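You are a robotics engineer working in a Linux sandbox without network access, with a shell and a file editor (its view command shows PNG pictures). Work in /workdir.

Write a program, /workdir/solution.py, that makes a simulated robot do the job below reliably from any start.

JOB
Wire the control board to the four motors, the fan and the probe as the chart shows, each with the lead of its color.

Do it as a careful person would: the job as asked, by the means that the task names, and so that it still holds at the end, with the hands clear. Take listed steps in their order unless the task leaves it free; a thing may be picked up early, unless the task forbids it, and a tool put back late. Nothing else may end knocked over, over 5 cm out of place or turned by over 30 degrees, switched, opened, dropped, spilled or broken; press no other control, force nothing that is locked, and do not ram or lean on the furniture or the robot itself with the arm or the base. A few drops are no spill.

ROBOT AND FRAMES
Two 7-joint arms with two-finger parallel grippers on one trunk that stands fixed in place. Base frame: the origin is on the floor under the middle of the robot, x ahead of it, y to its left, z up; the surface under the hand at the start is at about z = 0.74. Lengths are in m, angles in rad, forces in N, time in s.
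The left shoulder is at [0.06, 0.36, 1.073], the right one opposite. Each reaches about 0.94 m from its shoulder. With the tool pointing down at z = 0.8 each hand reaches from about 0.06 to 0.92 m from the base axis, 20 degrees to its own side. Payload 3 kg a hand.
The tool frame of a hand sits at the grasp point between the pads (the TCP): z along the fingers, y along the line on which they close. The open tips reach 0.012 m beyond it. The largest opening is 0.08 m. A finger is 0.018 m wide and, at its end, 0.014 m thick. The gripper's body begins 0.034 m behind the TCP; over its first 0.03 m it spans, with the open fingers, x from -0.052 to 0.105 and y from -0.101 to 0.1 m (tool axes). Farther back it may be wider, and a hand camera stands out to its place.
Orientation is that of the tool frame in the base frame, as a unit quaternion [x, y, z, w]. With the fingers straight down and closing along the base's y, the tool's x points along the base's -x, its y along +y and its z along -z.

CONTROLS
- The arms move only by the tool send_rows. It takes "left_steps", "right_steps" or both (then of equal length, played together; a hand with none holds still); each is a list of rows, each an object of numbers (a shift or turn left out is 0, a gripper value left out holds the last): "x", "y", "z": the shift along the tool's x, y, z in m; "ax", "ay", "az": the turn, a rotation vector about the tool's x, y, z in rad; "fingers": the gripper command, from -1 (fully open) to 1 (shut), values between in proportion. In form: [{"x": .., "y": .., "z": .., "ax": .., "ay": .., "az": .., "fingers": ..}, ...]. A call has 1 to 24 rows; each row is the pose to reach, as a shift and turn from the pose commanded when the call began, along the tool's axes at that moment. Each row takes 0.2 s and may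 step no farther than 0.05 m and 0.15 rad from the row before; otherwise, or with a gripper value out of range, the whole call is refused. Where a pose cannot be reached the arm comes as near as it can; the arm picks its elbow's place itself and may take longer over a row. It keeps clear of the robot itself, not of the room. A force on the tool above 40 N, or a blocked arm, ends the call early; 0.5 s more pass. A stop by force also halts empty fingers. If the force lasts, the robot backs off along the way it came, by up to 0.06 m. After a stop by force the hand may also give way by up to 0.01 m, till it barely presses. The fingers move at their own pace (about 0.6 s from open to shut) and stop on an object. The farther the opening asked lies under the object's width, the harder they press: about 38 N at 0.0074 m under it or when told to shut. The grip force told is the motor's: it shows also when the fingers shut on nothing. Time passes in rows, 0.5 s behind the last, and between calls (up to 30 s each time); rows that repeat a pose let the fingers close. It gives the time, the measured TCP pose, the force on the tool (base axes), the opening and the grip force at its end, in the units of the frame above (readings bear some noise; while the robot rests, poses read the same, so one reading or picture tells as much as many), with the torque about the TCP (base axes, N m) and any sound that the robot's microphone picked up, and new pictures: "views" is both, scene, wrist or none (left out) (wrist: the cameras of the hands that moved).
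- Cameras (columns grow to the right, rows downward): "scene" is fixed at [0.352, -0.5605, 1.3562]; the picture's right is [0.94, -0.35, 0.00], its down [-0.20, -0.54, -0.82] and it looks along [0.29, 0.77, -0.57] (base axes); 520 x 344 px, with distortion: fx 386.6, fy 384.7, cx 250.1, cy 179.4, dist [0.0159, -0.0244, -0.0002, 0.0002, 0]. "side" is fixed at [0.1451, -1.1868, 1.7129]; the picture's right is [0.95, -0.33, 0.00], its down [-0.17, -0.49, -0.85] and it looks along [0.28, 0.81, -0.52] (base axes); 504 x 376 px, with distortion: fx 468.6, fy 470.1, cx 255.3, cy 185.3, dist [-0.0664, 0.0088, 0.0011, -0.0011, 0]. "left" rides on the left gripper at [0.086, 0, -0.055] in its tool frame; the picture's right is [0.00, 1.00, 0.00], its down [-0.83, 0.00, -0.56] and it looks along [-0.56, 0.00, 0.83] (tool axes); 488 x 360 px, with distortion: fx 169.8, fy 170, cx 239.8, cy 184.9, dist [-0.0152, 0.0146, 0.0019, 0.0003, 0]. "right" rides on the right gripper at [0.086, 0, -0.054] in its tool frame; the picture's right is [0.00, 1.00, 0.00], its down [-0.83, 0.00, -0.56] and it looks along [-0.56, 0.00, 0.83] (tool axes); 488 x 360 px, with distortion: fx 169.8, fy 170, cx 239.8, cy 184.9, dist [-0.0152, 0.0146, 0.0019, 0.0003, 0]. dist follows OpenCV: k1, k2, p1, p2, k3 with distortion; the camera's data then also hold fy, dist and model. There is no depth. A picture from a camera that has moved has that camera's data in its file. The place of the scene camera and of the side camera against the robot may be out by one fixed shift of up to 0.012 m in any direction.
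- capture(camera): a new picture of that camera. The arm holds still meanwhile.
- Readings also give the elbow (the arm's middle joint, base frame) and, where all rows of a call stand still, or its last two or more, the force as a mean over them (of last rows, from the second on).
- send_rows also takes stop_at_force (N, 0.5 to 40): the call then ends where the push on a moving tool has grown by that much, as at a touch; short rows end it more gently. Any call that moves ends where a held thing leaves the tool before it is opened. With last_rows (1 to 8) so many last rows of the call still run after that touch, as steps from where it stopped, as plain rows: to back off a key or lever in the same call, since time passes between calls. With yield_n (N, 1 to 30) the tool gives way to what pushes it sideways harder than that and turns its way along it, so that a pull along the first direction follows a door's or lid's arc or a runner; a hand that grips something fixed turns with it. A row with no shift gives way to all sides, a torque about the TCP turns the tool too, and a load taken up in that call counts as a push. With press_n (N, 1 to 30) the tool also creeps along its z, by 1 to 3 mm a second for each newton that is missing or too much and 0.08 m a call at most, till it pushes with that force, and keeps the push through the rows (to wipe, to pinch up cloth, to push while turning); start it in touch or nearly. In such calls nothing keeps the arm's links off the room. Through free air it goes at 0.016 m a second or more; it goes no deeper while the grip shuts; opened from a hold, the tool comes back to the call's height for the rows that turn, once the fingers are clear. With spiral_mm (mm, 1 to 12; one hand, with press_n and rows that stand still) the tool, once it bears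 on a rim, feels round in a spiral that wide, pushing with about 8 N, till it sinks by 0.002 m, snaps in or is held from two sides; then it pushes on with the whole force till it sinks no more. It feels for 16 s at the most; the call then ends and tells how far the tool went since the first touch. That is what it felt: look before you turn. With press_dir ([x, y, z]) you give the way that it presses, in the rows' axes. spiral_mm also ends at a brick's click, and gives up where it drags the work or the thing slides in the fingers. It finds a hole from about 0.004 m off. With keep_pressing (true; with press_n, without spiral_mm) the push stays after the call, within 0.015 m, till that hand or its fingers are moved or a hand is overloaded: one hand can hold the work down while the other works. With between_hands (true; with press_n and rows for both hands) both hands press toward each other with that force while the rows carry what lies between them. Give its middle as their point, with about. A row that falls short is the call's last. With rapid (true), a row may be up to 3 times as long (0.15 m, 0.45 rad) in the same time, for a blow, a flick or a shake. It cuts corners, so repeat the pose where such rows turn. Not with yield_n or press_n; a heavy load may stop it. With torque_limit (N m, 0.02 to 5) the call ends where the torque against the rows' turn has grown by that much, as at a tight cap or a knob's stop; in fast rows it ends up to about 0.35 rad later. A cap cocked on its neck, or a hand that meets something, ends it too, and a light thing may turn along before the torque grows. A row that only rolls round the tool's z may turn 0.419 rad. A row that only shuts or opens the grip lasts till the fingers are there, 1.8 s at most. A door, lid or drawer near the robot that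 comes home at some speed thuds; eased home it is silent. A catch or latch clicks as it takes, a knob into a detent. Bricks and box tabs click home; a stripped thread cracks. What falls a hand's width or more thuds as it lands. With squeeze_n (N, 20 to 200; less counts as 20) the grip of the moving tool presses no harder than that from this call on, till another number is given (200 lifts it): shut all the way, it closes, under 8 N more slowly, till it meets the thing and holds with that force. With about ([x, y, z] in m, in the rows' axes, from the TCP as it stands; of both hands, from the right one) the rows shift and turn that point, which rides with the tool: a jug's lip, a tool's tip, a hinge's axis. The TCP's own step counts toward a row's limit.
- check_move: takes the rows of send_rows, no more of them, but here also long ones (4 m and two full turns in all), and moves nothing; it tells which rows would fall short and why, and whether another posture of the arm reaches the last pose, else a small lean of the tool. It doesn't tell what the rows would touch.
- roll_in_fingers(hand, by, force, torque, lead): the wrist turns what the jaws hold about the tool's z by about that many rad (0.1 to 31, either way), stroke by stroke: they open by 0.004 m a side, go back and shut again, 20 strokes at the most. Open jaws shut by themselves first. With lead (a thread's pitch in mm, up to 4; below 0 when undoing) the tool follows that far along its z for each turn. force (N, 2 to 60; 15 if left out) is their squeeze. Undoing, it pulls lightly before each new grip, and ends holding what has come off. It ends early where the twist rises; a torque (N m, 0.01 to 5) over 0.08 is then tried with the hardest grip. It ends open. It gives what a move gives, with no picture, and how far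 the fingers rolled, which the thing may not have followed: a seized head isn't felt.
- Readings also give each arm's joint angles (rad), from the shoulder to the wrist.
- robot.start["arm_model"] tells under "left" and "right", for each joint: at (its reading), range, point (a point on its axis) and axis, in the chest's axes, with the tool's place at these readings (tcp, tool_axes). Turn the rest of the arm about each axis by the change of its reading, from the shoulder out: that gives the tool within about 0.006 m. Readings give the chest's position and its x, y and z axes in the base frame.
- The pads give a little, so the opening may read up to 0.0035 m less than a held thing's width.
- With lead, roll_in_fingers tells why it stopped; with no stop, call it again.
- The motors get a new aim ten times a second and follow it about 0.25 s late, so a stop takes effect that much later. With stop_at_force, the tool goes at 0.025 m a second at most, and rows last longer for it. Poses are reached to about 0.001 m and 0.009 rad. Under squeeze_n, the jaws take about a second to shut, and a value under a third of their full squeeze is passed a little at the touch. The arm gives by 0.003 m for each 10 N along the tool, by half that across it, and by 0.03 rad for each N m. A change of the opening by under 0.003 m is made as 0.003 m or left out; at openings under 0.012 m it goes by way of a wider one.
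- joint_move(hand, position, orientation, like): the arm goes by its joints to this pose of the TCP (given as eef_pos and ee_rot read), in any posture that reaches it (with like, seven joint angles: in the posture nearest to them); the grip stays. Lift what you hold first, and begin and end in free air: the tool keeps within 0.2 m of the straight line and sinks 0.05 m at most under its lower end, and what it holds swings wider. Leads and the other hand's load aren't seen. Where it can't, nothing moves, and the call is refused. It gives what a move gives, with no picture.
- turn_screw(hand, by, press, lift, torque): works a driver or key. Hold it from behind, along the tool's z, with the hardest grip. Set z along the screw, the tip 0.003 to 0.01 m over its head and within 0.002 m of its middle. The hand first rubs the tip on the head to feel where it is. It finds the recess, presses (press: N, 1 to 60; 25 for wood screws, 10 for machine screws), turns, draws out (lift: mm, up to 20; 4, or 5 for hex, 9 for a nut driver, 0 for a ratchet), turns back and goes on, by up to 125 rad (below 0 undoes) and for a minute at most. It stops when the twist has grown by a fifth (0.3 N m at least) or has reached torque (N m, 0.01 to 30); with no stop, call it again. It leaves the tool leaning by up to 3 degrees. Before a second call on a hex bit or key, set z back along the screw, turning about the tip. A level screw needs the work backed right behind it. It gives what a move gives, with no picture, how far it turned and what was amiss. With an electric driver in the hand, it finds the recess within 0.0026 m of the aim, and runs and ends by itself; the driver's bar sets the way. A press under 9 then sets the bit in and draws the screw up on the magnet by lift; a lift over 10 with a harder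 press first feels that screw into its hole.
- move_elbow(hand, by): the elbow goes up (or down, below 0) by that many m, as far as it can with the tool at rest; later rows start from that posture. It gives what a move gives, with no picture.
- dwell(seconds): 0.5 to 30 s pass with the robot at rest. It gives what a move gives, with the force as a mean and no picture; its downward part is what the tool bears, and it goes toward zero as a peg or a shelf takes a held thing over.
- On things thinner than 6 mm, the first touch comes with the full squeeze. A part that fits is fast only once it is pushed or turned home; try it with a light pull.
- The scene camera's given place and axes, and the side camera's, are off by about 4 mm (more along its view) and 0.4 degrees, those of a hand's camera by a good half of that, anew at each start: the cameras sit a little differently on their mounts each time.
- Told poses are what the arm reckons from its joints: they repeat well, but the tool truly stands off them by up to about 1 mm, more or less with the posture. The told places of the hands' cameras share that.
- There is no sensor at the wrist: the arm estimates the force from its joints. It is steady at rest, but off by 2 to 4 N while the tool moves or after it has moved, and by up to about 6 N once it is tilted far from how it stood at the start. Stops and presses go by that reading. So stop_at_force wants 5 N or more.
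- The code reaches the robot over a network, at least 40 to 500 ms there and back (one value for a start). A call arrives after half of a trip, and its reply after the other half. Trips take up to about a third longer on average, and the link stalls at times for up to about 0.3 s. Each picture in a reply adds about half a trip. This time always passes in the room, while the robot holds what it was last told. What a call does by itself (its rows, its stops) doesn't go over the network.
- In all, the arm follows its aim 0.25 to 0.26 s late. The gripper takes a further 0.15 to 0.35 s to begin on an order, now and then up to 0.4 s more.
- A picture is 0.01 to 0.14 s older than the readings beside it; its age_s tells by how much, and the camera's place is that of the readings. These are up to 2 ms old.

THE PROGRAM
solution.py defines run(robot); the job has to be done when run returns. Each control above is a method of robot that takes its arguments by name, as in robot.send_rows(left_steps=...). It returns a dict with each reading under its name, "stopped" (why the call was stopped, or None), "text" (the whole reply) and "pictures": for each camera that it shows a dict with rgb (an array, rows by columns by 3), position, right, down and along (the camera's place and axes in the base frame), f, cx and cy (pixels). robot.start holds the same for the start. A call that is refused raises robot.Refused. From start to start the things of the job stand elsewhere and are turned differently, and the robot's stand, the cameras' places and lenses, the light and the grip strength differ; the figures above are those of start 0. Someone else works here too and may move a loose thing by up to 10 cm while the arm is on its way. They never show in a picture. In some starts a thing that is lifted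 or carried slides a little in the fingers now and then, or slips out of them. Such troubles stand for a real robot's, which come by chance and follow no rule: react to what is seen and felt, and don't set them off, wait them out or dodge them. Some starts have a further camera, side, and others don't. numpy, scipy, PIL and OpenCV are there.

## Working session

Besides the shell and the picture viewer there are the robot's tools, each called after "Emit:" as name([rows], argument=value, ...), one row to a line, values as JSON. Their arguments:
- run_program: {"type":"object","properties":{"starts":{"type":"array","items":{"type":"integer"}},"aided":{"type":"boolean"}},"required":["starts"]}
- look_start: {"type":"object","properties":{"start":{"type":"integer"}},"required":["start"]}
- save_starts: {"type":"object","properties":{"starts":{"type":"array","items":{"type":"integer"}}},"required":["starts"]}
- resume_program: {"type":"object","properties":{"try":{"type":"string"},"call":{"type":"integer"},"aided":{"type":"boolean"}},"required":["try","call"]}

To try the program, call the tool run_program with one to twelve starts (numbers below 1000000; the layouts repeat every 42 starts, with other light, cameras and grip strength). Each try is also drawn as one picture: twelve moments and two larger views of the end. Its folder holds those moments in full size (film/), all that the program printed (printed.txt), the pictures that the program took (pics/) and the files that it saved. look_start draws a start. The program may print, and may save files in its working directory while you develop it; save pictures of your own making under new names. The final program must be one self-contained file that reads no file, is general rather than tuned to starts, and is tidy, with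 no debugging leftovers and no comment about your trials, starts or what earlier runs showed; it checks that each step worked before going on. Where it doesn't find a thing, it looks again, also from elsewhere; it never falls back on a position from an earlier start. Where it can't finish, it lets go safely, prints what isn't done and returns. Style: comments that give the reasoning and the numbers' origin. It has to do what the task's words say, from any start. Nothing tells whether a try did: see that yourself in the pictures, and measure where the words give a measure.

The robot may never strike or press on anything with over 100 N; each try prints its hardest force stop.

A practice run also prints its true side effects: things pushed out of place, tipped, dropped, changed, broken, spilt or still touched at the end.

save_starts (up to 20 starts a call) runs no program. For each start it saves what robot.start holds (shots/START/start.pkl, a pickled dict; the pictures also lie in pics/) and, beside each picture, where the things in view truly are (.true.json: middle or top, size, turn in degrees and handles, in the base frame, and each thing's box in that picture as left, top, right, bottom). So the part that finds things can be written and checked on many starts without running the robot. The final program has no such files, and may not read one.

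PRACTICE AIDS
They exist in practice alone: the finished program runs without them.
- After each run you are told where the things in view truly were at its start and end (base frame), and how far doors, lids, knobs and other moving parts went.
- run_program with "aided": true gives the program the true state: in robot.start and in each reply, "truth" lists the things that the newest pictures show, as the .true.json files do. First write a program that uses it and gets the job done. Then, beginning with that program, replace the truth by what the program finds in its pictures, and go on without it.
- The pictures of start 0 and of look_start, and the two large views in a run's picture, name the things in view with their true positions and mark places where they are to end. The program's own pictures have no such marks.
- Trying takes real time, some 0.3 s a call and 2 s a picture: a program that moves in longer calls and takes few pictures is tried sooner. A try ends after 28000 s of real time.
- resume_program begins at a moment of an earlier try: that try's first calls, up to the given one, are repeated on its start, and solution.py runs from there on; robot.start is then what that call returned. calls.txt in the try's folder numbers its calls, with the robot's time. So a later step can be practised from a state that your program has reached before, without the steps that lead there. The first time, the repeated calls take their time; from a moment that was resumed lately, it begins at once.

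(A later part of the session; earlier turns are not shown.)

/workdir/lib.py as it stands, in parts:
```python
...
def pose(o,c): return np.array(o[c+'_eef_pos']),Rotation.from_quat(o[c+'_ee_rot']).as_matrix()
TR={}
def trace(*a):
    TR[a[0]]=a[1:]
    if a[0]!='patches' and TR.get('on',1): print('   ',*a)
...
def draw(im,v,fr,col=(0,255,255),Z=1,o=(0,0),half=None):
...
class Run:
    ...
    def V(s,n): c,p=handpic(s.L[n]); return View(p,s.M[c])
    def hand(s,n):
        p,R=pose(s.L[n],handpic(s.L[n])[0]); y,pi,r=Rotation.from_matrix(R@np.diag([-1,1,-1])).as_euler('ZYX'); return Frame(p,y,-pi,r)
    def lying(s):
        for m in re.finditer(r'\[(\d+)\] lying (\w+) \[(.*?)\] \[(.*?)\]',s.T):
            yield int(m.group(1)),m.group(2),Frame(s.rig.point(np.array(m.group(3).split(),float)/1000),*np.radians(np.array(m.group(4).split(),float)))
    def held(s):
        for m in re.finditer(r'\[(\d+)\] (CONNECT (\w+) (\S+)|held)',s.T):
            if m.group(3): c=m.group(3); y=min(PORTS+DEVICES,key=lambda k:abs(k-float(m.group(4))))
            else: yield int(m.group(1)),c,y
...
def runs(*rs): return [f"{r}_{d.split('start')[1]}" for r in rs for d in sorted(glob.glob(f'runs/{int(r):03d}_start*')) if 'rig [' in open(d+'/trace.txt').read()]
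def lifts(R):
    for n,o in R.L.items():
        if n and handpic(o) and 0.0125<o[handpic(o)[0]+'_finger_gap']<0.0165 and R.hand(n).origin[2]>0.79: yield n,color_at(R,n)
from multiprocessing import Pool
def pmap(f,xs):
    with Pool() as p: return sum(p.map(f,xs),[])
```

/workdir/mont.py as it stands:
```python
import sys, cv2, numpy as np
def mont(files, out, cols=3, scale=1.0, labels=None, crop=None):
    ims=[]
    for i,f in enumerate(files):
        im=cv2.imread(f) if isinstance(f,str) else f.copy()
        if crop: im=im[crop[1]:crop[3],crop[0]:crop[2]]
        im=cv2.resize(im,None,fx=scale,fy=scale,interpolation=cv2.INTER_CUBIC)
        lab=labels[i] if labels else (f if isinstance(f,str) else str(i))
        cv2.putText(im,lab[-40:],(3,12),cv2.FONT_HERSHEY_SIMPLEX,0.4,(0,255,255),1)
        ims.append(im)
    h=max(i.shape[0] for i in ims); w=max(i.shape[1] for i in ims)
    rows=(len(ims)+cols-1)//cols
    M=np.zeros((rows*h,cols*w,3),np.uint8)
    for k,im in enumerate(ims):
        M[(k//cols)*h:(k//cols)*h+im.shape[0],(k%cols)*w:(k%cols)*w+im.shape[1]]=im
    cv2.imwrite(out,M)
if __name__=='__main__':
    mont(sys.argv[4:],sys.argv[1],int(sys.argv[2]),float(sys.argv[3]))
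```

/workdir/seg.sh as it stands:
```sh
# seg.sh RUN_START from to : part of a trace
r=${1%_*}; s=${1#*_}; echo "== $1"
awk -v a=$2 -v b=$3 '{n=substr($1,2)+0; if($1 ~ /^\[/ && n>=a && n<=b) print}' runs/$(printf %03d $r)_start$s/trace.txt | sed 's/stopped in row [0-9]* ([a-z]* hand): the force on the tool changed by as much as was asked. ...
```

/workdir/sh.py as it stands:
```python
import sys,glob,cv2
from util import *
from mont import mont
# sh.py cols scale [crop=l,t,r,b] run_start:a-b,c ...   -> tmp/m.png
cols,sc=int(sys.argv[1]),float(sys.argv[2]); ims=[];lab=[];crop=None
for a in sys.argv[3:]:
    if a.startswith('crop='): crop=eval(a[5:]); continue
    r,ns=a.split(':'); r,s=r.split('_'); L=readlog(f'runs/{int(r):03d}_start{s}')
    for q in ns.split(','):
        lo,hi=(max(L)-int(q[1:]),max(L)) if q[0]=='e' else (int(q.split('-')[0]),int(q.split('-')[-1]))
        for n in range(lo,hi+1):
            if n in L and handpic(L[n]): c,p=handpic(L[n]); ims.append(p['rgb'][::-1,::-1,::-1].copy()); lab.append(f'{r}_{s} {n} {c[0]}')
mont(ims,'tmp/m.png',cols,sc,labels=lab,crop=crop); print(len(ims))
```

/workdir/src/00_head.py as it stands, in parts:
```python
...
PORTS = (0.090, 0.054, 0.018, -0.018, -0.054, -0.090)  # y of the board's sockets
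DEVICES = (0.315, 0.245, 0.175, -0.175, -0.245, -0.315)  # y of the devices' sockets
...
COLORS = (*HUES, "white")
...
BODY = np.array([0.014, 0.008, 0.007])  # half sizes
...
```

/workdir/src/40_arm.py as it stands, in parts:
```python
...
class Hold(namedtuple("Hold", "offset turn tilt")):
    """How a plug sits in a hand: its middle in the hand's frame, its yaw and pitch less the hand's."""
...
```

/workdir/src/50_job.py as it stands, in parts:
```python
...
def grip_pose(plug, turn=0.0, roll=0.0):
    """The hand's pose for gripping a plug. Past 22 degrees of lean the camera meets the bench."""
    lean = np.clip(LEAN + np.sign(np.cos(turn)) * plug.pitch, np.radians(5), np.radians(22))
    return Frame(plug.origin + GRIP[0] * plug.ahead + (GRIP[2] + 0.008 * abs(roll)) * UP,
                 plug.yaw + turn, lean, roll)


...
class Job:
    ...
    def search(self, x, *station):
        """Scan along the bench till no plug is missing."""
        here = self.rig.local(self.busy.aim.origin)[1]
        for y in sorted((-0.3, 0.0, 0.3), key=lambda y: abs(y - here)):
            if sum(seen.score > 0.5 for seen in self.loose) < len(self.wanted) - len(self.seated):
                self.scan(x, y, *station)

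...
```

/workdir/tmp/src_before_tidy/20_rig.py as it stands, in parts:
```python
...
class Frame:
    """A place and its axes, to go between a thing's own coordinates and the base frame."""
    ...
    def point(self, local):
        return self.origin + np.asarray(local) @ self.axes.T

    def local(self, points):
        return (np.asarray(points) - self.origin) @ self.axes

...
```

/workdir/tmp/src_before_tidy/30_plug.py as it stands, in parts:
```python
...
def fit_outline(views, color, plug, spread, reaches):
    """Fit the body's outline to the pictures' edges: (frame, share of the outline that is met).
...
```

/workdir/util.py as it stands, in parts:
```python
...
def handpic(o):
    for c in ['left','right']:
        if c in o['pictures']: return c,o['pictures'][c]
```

View /workdir/tmp/m.png

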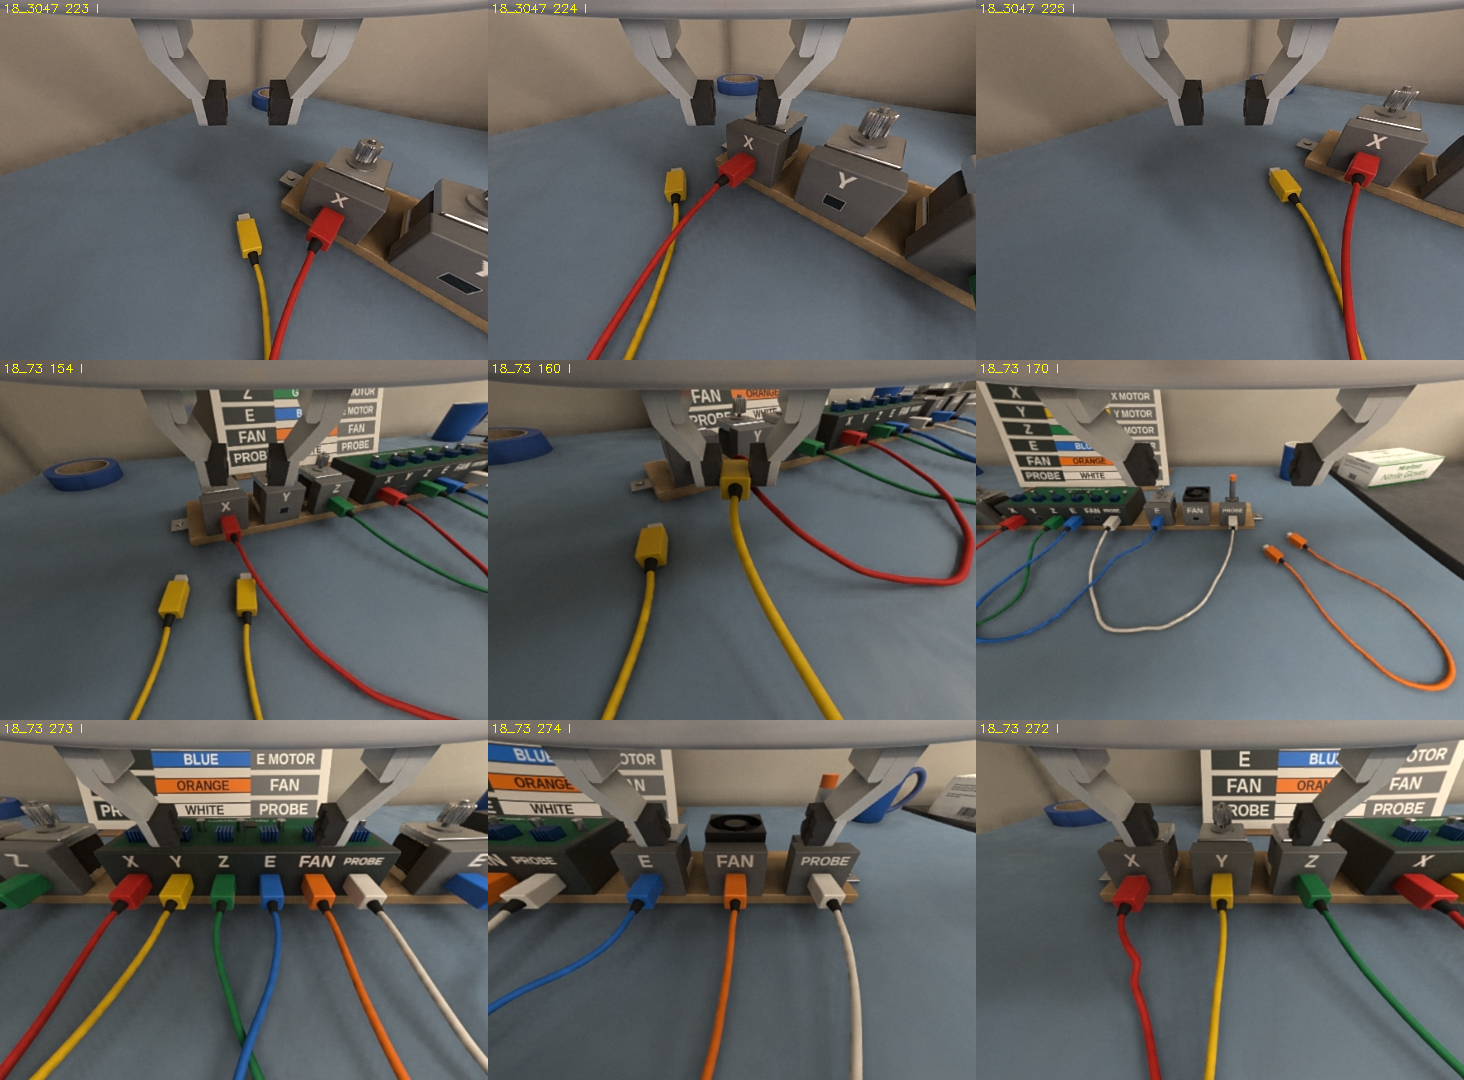

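```bash
cd /workdir && cat lib.py util.py | head -70; cat > t_gr.py <<'EOF'
import re,glob,sys,collections,numpy as np
rows=[];ch=[]
for d in sorted(sum([glob.glob(f'runs/{int(r):03d}_*') for r in sys.argv[1:]],[])):
    T=open(d+'/trace.txt').read()
    for seg in re.split(r'(?=\[\d+\] CONNECT)',T)[1:]:
        m=re.search(r'\[(\d+)\] grip (\w+) ([\d.]+)',seg)
        if not m: continue
        g=re.search(r'\] gap (\S+)',seg); t=re.search(r'Trying again: (.*)',seg)
        out='ok' if re.search(r'push \d+ True',seg) else t.group(1)[:30] if t else 'put'
        rows.append((m.group(2),float(m.group(3)),out,g and float(g.group(1)),d[5:]+':'+m.group(1)))
    for m in re.finditer(r'CHECK (\S+) (\w+) \[(.*?)\] (\S+)',T): ch.append([float(m.group(1)),m.group(2)=='white',*map(float,m.group(3).split()),float(m.group(4))])
disc={round(a+b+c,2) for a in (0,.25,.5) for b in (0,.34,.6) for c in (0,.1)}
c=collections.defaultdict(collections.Counter)
for b,cost,out,gap,n in rows:
    if b=='True' and cost in disc: c[cost][out]+=1
    elif b=='True': print(cost,out,gap,n)
    else: c[9][out]+=1
for k in sorted(c): print(k,dict(c[k]))
ch=np.array(ch); ch=ch[ch[:,5]>0.3]; print(len(ch),ch[:,2:5].mean(0),ch[:,2:5].std(0),np.corrcoef(ch[:,2],ch[:,4])[0,1]); print(np.sort(ch[:,2])[:40])
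EOF
python t_gr.py 11 17 18 | sort -n
```

```text
import glob
from util import load,readlog,handpic,save,pickle,json
from mont import mont
for _f in sorted(glob.glob('/workdir/src/*.py')): exec(compile(open(_f).read(),_f,'exec'))
np.set_printoptions(precision=2,suppress=True,linewidth=170)
def pose(o,c): return np.array(o[c+'_eef_pos']),Rotation.from_quat(o[c+'_ee_rot']).as_matrix()
TR={}
def trace(*a):
    TR[a[0]]=a[1:]
    if a[0]!='patches' and TR.get('on',1): print('   ',*a)
import itertools,time
def draw(im,v,fr,col=(0,255,255),Z=1,o=(0,0),half=None):
    half=BODY if half is None else half
    V=grid([-1,1],[-1,1],[-1,1])*half
    uv=(v.project(fr.point(np.r_[V,[[0,0,0.007],[TIP,0,0.004]]]))-o+.5)*Z-.5
    P=lambda i:tuple(np.round(uv[i]).astype(int).tolist())
    for i in range(8):
        for j in range(i):
            if bin(i^j).count('1')==1: cv2.line(im,P(i),P(j),col,1)
    cv2.line(im,P(8),P(9),col,1)
def zoom(v,fr,Z=3,r=40,txt=''):
    o=np.round(v.project(fr.origin)).astype(int)-r
    im=cv2.getRectSubPix(np.ascontiguousarray(v.pixels[:,:,::-1]),(2*r,2*r),(float(o[0]+r-.5),float(o[1]+r-.5)))
    im=cv2.resize(im,None,fx=Z,fy=Z,interpolation=cv2.INTER_CUBIC); draw(im,v,fr,Z=Z,o=o)
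    return im[::-1,::-1].copy()
def true_plugs(T):
    out=[]
    for t in T:
        if 'plug' in t['name'] and 'white' not in t['name']:
            y=np.radians(t['yaw']+90); out.append((t['name'].split()[0],Frame(t['centre']-0.0045*unit(y),y)))
        if t['name']=='white lead':
            e=np.array(sorted(sorted(t['corners'])[2:],key=lambda c:c[1])); d=e[1]-e[0]; y=np.arctan2(-d[0],d[1])
            out+=[('white',Frame(q+0.0198*unit(y),y)) for q in e]
    return out
import re,functools
class Run:
    def __init__(s,name):
        r,st=name.split('_'); s.d=f'runs/{int(r):03d}_start{st}'; s.L=L=readlog(s.d); s.T=open(s.d+'/trace.txt').read(); s.M={}
        for c in ['left','right']:
            m=[]
            for n,o in L.items():
                if len(m)<7 and c in o['pictures'] and o[c+'_finger_gap']>0.078:
                    k=measure_mount(o['pictures'][c],*pose(o,c),o[c+'_finger_gap'])
                    if k is not None: m.append(k)
            s.M[c]=np.median(m,0)
        m=re.search(r'rig \[(.*?)\] (\S+)',s.T); s.rig=Frame(np.array(m.group(1).split(),float)/1000,float(m.group(2)))
    def V(s,n): c,p=handpic(s.L[n]); return View(p,s.M[c])
    def hand(s,n):
        p,R=pose(s.L[n],handpic(s.L[n])[0]); y,pi,r=Rotation.from_matrix(R@np.diag([-1,1,-1])).as_euler('ZYX'); return Frame(p,y,-pi,r)
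    def lying(s):
        for m in re.finditer(r'\[(\d+)\] lying (\w+) \[(.*?)\] \[(.*?)\]',s.T):
            yield int(m.group(1)),m.group(2),Frame(s.rig.point(np.array(m.group(3).split(),float)/1000),*np.radians(np.array(m.group(4).split(),float)))
    def held(s):
        for m in re.finditer(r'\[(\d+)\] (CONNECT (\w+) (\S+)|held)',s.T):
            if m.group(3): c=m.group(3); y=min(PORTS+DEVICES,key=lambda k:abs(k-float(m.group(4))))
            else: yield int(m.group(1)),c,y
def color_at(R,n):
    return [m.group(2) for m in re.finditer(r'\[(\d+)\] CONNECT (\w+)',R.T) if int(m.group(1))<n][-1]
def runs(*rs): return [f"{r}_{d.split('start')[1]}" for r in rs for d in sorted(glob.glob(f'runs/{int(r):03d}_start*')) if 'rig [' in open(d+'/trace.txt').read()]
def lifts(R):
    for n,o in R.L.items():
        if n and handpic(o) and 0.0125<o[handpic(o)[0]+'_finger_gap']<0.0165 and R.hand(n).origin[2]>0.79: yield n,color_at(R,n)
from multiprocessing import Pool
def pmap(f,xs):
    with Pool() as p: return sum(p.map(f,xs),[])
import numpy as np, cv2, json, pickle
def load(path):
    p=json.load(open(path.replace('.png','.json')))
    p={k:(np.array(v) if isinstance(v,list) else v) for k,v in p.items()}
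    p['rgb']=cv2.imread(path)[:,:,::-1].copy()
 -1.5 -1.5 -1.5 -1.4 -1.3 -1.3 -1.3 -1.2 -1.2 -1.2 -1.1 -1.1 -1.1 -1.1
 -1.1 -1.1 -1.  -1.  -1.  -1.  -1.  -1.  -1.  -0.9 -0.9 -0.9]
0.0 {'ok': 369, 'put': 6, 'the fingers came down on somet': 2, 'the plug is tipped in the fing': 2}
[-2.5 -2.3 -2.1 -2.  -2.  -1.9 -1.8 -1.7 -1.6 -1.6 -1.6 -1.6 -1.6 -1.6
0.1 {'ok': 5}
0.12 ok 0.0151 017_start33:94
0.12 ok 0.0151 018_start5040:218
0.25 {'the plug did not get to its so': 1, 'ok': 13}
0.34 {'the plug does not go in.': 3, 'ok': 10}
0.35 {'ok': 3}
0.38 ok 0.015 011_start0:189
0.44 {'ok': 2}
0.5 {'ok': 5, 'another cord is caught between': 1, 'the fingers came down on somet': 1}
0.59 {'ok': 2}
0.6 {'the fingers came down on somet': 9, 'ok': 2, 'put': 1}
0.62 ok 0.015 011_start7:64
0.62 ok 0.0151 011_start16:129
0.7 {'put': 1}
0.75 another cord is caught between 0.0154 018_start1001:186
0.85 {'ok': 1}
0.88 ok 0.0151 011_start17:108
0.88 ok 0.0151 011_start23:139
0.88 ok 0.0151 011_start6:186
0.88 the plug has slid in the finge 0.0154 011_start4:189
0.95 {'the plug does not go in.': 1}
1.0 ok 0.0151 011_start6:235
1.0 ok 0.0152 017_start21:122
1.0 the plug did not get to its so 0.0157 018_start73:156
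1.12 ok 0.0152 018_start3047:173
1.2 {'the fingers came down on somet': 1}
1.38 ok 0.015 011_start18:103
1.38 ok 0.015 017_start20:64
1.38 ok 0.0153 017_start29:109
1.38 ok 0.0153 017_start29:139
1.62 ok 0.0151 018_start56:138
1.62 ok 0.0154 011_start4:155
2.5 ok 0.0151 011_start3:239
2.5 ok 0.0154 011_start0:107
2.5 put 0.015 011_start7:155
2.5 the fingers came down on somet None 011_start16:49
2.5 the plug has slid in the finge 0.0155 018_start5040:108
2.75 put 0.0151 018_start2023:154
3.0 put 0.0154 018_start78:223
3.6 the fingers came down on somet None 017_start33:150
9 {'put': 63, 'the fingers shut on nothing.': 4, 'the fingers came down on somet': 1}
455 [ 0.39538462 -0.20131868 -0.21604396] [0.87303979 0.54800178 0.64772277] -0.5600288093820219
```

```bash
cd /workdir && cat > t_x.py <<'EOF'
from lib import *
TR['on']=0
def P(R,n,c):
    p,M=pose(R.L[n],c); y,pi,r=Rotation.from_matrix(M@np.diag([-1,1,-1])).as_euler('ZYX'); return Frame(p,y,-pi,r)
for name in runs(11,17,18):
    T=open('runs/%03d_start%s/trace.txt'%(int(name.split('_')[0]),name.split('_')[1])).read()
    ms=list(re.finditer(r'\[(\d+)\] +(left|right) (\[.*?\]) (\[.*?\]).*\n\[\d+\] Trying again: the fingers came down',T))
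    if not ms: continue
    R=Run(name)
    for m in ms[:3]:
        n=int(m.group(1)); h=P(R,n,m.group(2)); o=R.L[n]
        ends=R.rig.local(h.point([[0,-0.1,0.034],[0,-0.07,0.034],[0,0.1,0.034]]))*1000
        print(name,n,m.group(2),m.group(3),'tcp',(R.rig.local(h.origin)*1000).round(),np.degrees(h.numbers[3:]).round(),'ends',ends.round().tolist(),o[m.group(2)+'_ft_torque'])
R=Run('18_3047'); ims=[]
for n in (223,224,225):
    v=R.V(n); im=cv2.resize(np.ascontiguousarray(v.pixels[:,:,::-1]),None,fx=2,fy=2,interpolation=cv2.INTER_CUBIC)
    for y in (0.315,0.245):
        draw(im,v,Frame(R.rig.point([0.026,y,0.038]),0),Z=2,half=np.array([0.014,0.012,0.010]))
        draw(im,v,Frame(R.rig.point([0.025,y,0.003]),0),(255,0,255),Z=2,half=np.array([0.025,0.025,0.025]))
    ims.append(im[::-1,::-1][100:500,400:].copy())
cv2.imwrite('tmp/m.png',np.hstack(ims))
EOF
python t_x.py
```

```text
11_16 51 left [-0.1  0.  24. ] tcp [-119.  159.   12.] [12. 14.  0.] ends [[-106.0, 59.0, 44.0], [-113.0, 88.0, 44.0], [-147.0, 255.0, 45.0]] [-0.17, 0.06, 0.01]
11_18 230 left [ 0.4 -0.5  9.3] tcp [-130.  -48.   -2.] [69. 12.  0.] ends [[-39.0, -90.0, 31.0], [-67.0, -79.0, 31.0], [-226.0, -19.0, 31.0]] [-0.14, -0.05, 0.13]
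11_23 221 left [-0.3  0.6  9.6] tcp [-48. 359.   1.] [ 55.  14. -17.] ends [[14.0, 298.0, 61.0], [-8.0, 316.0, 53.0], [-135.0, 418.0, 4.0]] [-0.02, -0.08, -0.04]
11_23 229 left [0.8 0.3 6.7] tcp [-78. 317. -12.] [24.  8. -0.] ends [[-40.0, 225.0, 23.0], [-53.0, 252.0, 23.0], [-124.0, 406.0, 22.0]] [0.07, -0.14, 0.0]
11_9 209 right [0.5 0.3 8.6] tcp [ -59. -345.   -1.] [-15.  12.  17.] ends [[-86.0, -447.0, 2.0], [-81.0, -419.0, 10.0], [-50.0, -259.0, 60.0]] [-0.08, 0.13, 0.31]
17_33 152 left [-0.2 -0.4  9.1] tcp [-84. 298.  -0.] [23. 15. 17.] ends [[-44.0, 201.0, 2.0], [-57.0, 226.0, 11.0], [-132.0, 370.0, 60.0]] [0.06, -0.15, 0.11]
18_3047 227 left [ 0.2  0.2 10.3] tcp [-47. 358.   1.] [ 53.  13. -17.] ends [[12.0, 295.0, 61.0], [-9.0, 314.0, 53.0], [-132.0, 421.0, 4.0]] [-0.14, 0.12, -0.15]
18_3047 235 left [ 0.3 -0.8 11. ] tcp [-49. 357.   1.] [ 54.  13. -17.] ends [[12.0, 295.0, 62.0], [-10.0, 313.0, 53.0], [-134.0, 419.0, 4.0]] [0.02, 0.27, -0.02]
18_3047 243 left [ 0.5 -0.1 10.7] tcp [-49. 357.   1.] [ 53.  13. -17.] ends [[12.0, 295.0, 62.0], [-10.0, 314.0, 53.0], [-134.0, 420.0, 4.0]] [-0.01, 0.08, -0.24]
18_38 354 right [ 0.3  0.3 10.1] tcp [ -74. -353.    1.] [-47.  12.  17.] ends [[-151.0, -425.0, 4.0], [-132.0, -404.0, 13.0], [-20.0, -286.0, 62.0]] [0.23, -0.02, 0.05]
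18_78 63 left [ 1.3  0.3 14. ] tcp [-59.  69.   2.] [-7. 13.  0.] ends [[-79.0, -30.0, 34.0], [-75.0, -0.0, 34.0], [-55.0, 169.0, 35.0]] [0.02, -0.07, 0.21]
18_78 171 right [ 1.   1.5 13.5] tcp [ -60. -111.    2.] [-10.  13.   0.] ends [[-85.0, -208.0, 35.0], [-80.0, -179.0, 35.0], [-50.0, -11.0, 35.0]] [-0.02, -0.01, 0.14]
```

View /workdir/tmp/m.png

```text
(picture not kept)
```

```bash
cd /workdir && bash seg.sh 18_123456 236 278 | grep -v -E "scan|STOP"; bash seg.sh 18_38 266 306 | grep -v -E "scan|STOP";  python sh.py 4 2.5 crop=170,60,320,200 17_29:161,167 18_123456:246-253 18_38:275-282 17_29:241 17_27:22
```

```text
== 18_123456
[237] CONNECT yellow 0.24 left
[240] lying yellow [-72.4 363.7 -22.9] [59.9 -1.2 -0.2] 0.91 0.95
[240] grip True 0.34
[243] gap 0.0153
[246] held [-0.6 -0.2  1.5] [0.7 0.1] 1.0 socket [ 0.   0.2 -0.2] 0.92
[248] push 16 False [2.7 0.3 0.5]
[249] push 30 False [3.1 0.2 0.7]
[250] push 30 False [3.2 0.2 0.6]
[252] held [-0.6  0.2  1.3] [0.5 0.7] 1.0 socket [-0.   0.6 -0.4] 0.86
[254]      left [13.1  0.3  1.8] [-1.8, -0.3, 2.9] 0.0151 ['the left tool went since the first touch: [0.0065, 0.0003, 0.002]', 'stopped in row 4 (left hand): it sank and bears again, or is held from two sides; the commanded pose 
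[254] push 28 False [-1.8 -0.3  2.9]
[255] put [-83.1 237.9 -12. ] 34.38 0.3
[261] Trying again: the plug does not go in.
[263] CONNECT yellow 0.24 left
[266] lying yellow [-79.7 239.8 -22.9] [35.8 -0.8  0.4] 0.92 0.97
[266] grip True 0.0
[269] gap 0.015
[272] held [-0.5 -0.2  0.4] [0.1 0.5] 1.0 socket [-0.   0.4 -0.2] 0.88
[274] push 16 False [ 5.  -0.5  0.3]
[275] push 30 True [ 9.3 -0.4  0.2]
== 18_38
[268] CONNECT orange -0.24 right
[271] lying orange [ -45.4 -349.4  -22.7] [-47.6  -2.8  -0.4] 0.86 0.89
[271] grip True 0.95
[274] gap 0.0152
[277] held [ 0.3 -0.1  1.5] [0.4 2. ] 0.81 socket [-0.  -0.4  0.4] 0.96
[279] push 16 False [ 0.9  0.3 -0. ]
[281] held [ 0.5 -0.6  1.2] [0.4 2.3] 0.91 socket [-0.  -0.4  0.4] 0.93
[283]      right [8.1 0.4 1.7] [-5.1, 2.9, -1.0] 0.0148 ['the right tool went since the first touch: [0.0032, 0.0, 0.0013]']
[283] push 28 False [-5.1  2.9 -1. ]
[284]      right [ 1.5 -2.8  0.9] [0.4, -1.2, -0.5] 0.0148 []
[284] put [ -83.1 -247.9  -12. ] -34.38 0.3
[290] Trying again: the plug does not go in.
[294] tuck left -0.3 [  5.8  38.7 -38.6 203.7  42.9  53.2 -63.2] [ 0.1  0.5  0.1 -0.2 -1.6  0. ]
[298] CONNECT orange -0.24 right
[301] lying orange [ -21.5 -275.6  -22.3] [-18.4  -1.9   1.1] 0.9 0.98
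[301] grip False 1.52
[304] gap 0.0026
[304] put [-118.2 -338.5  -12. ] -14.04 0.41
9
```

View /workdir/tmp/m.png

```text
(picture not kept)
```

```bash
cd /workdir && cat > t_roll.py <<'EOF'
from lib import *
import sys
TR['on']=0
def f(name):
    R=Run(name); out=[]
    for n,c,y in R.held():
        h=R.hand(n); v=R.V(n)
        m=re.search(rf'\[{n}\] held \[(.*?)\] \[(.*?)\]',R.T)
        cost=[float(q.group(2)) for q in re.finditer(r'\[(\d+)\] grip \w+ (\S+)',R.T) if int(q.group(1))<n][-1]
        ly=[p for k,_,p in R.lying() if k<n][-1]; g=grip_pose(ly)
        hold=Hold(g.local(ly.origin)*[1,0,1],0.0,ly.pitch-g.pitch); p0=Frame(h.point(hold.offset),h.yaw,h.pitch+hold.tilt)
        p,met=fit_outline([v],c,p0,[0.001,0.0006,0.002,0.02,0.05,0.04],(7,4,2))
        nxt=re.findall(r'push (\d+) (\w+)',R.T[m.end():])[:2]
        out.append(('h',name,n,c,cost,np.degrees(p.roll),np.degrees(p.pitch),met,any(x[1]=='True' and x[0]!='28' for x in nxt)))
    ns=sorted({int(q) for q in re.findall(r'\[(\d+)\] CHECK',R.T)})
    for n in ns:
        vs=[k for k in range(n-6,n+1) if handpic(R.L[k])][-3:]
        for q in re.finditer(rf'\[{n}\] CHECK (\S+) (\w+)',R.T):
            y=min(PORTS+DEVICES,key=lambda k:abs(k-float(q.group(1)))); v=R.V(vs[1 if y in PORTS else 0 if y>0 else 2])
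            home=Frame(R.rig.point([-BODY[0],y,0]),R.rig.yaw); r=[]
            for s in (0.001,0.0005,0.0002):
                p,met=fit_outline([v],q.group(2),home,[0.003,s,s,0.02,0.02,0.02],(5,3,1.5)); r+=[home.local(p.origin)[0]*1000,met]
            out.append(('c',name,n,q.group(2),y,*r))
    return out
A=pmap(f,runs(11,17,18)); pickle.dump(A,open('tmp/roll.pkl','wb'))
H=[a for a in A if a[0]=='h']
for c in COLORS:
    r=np.array([a[5] for a in H if a[3]==c and a[4]==0]); print(c,len(r),r.mean().round(2),r.std().round(2),np.abs(r).max().round(1))
for a in H:
    if a[4] in (0.34,0.44,0.59,0.95) or not a[8] or abs(a[5])>2.2: print(*[round(float(x),2) if isinstance(x,float) else x for x in a[1:]])
C=[a for a in A if a[0]=='c']; X=np.array([a[5:] for a in C]); print(X.mean(0),X.std(0),X.min(0))
for i in (0,2,4): print([(C[k][1],C[k][3][0],round(float(X[k,i]),1)) for k in X[:,i].argsort()[:8]])
EOF
time python t_roll.py
```

```text
red 68 -0.1 0.45 1.5
orange 53 0.06 0.36 1.6
yellow 55 0.12 0.26 0.7
green 65 0.45 0.79 2.4
blue 67 0.32 0.48 1.4
white 66 0.05 0.41 2.1
11_4 196 yellow 0.88 0.46 8.28 1.0 False
11_6 290 orange 0.34 -4.96 1.72 1.0 False
11_6 296 orange 0.34 -3.3 2.57 1.0 False
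11_7 196 orange 0.34 1.67 1.92 1.0 True
17_19 254 orange 0.34 0.96 1.78 1.0 True
17_19 287 yellow 0.59 -1.18 -0.25 1.0 True
17_20 134 yellow 0.34 -2.86 -0.08 1.0 False
17_21 145 white 0.59 -2.01 0.59 1.0 True
17_27 22 red 0.0 -0.57 1.84 1.0 False
17_27 28 red 0.0 -0.6 6.48 0.94 False
17_27 263 orange 0.34 2.81 2.81 1.0 True
17_28 31 green 0.0 -2.38 1.2 1.0 True
17_28 175 yellow 0.0 0.08 9.23 1.0 False
17_28 181 yellow 0.0 0.6 10.78 0.94 False
17_29 161 yellow 0.34 5.34 0.97 1.0 False
17_29 167 yellow 0.34 3.27 2.65 1.0 False
17_29 241 orange 0.34 -3.61 1.65 1.0 False
17_32 185 red 0.0 -0.68 9.0 0.91 False
17_33 234 yellow 0.44 -0.36 4.41 1.0 True
18_1001 223 red 0.34 1.06 1.54 1.0 True
18_123456 246 yellow 0.34 -2.62 -0.2 1.0 False
18_123456 252 yellow 0.34 -1.63 0.64 1.0 False
18_38 277 orange 0.95 -5.53 1.57 1.0 False
18_38 281 orange 0.95 -4.48 2.04 1.0 False
18_38 342 yellow 0.34 -1.5 1.5 1.0 True
18_39 87 red 0.25 -0.7 3.14 0.97 False
18_39 91 red 0.25 -0.9 1.58 1.0 False
18_5040 114 green 2.5 -6.86 -0.04 0.87 True
18_5040 209 orange 0.34 1.18 1.46 1.0 True
18_73 215 yellow 0.44 -3.1 0.86 1.0 False
18_73 265 orange 0.34 1.22 1.64 1.0 True
18_77785 178 orange 0.34 2.25 0.88 1.0 True
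18_78 266 orange 0.85 -3.44 0.76 1.0 False
[0.38 0.91 0.24 0.91 0.2  0.91] [0.88 0.12 0.7  0.12 0.67 0.12] [-2.52  0.48 -2.21  0.48 -2.52  0.47]
[('18_39', 'y', -2.5), ('18_39', 'o', -2.4), ('17_29', 'o', -2.1), ('18_73', 'r', -2.0), ('11_23', 'y', -2.0), ('11_18', 'o', -1.9), ('17_32', 'y', -1.9), ('17_27', 'y', -1.7)]
[('18_73', 'r', -2.2), ('18_78', 'w', -1.9), ('11_18', 'o', -1.9), ('18_38', 'w', -1.7), ('11_23', 'r', -1.7), ('18_39', 'y', -1.6), ('18_39', 'o', -1.5), ('18_37', 'w', -1.4)]
[('18_73', 'r', -2.5), ('18_78', 'w', -2.1), ('17_21', 'w', -2.0), ('11_18', 'o', -1.9), ('11_23', 'r', -1.8), ('18_38', 'w', -1.7), ('18_37', 'w', -1.6), ('17_28', 'y', -1.4)]
real	0m45.262s
user	1m15.054s
sys	0m3.448s
```

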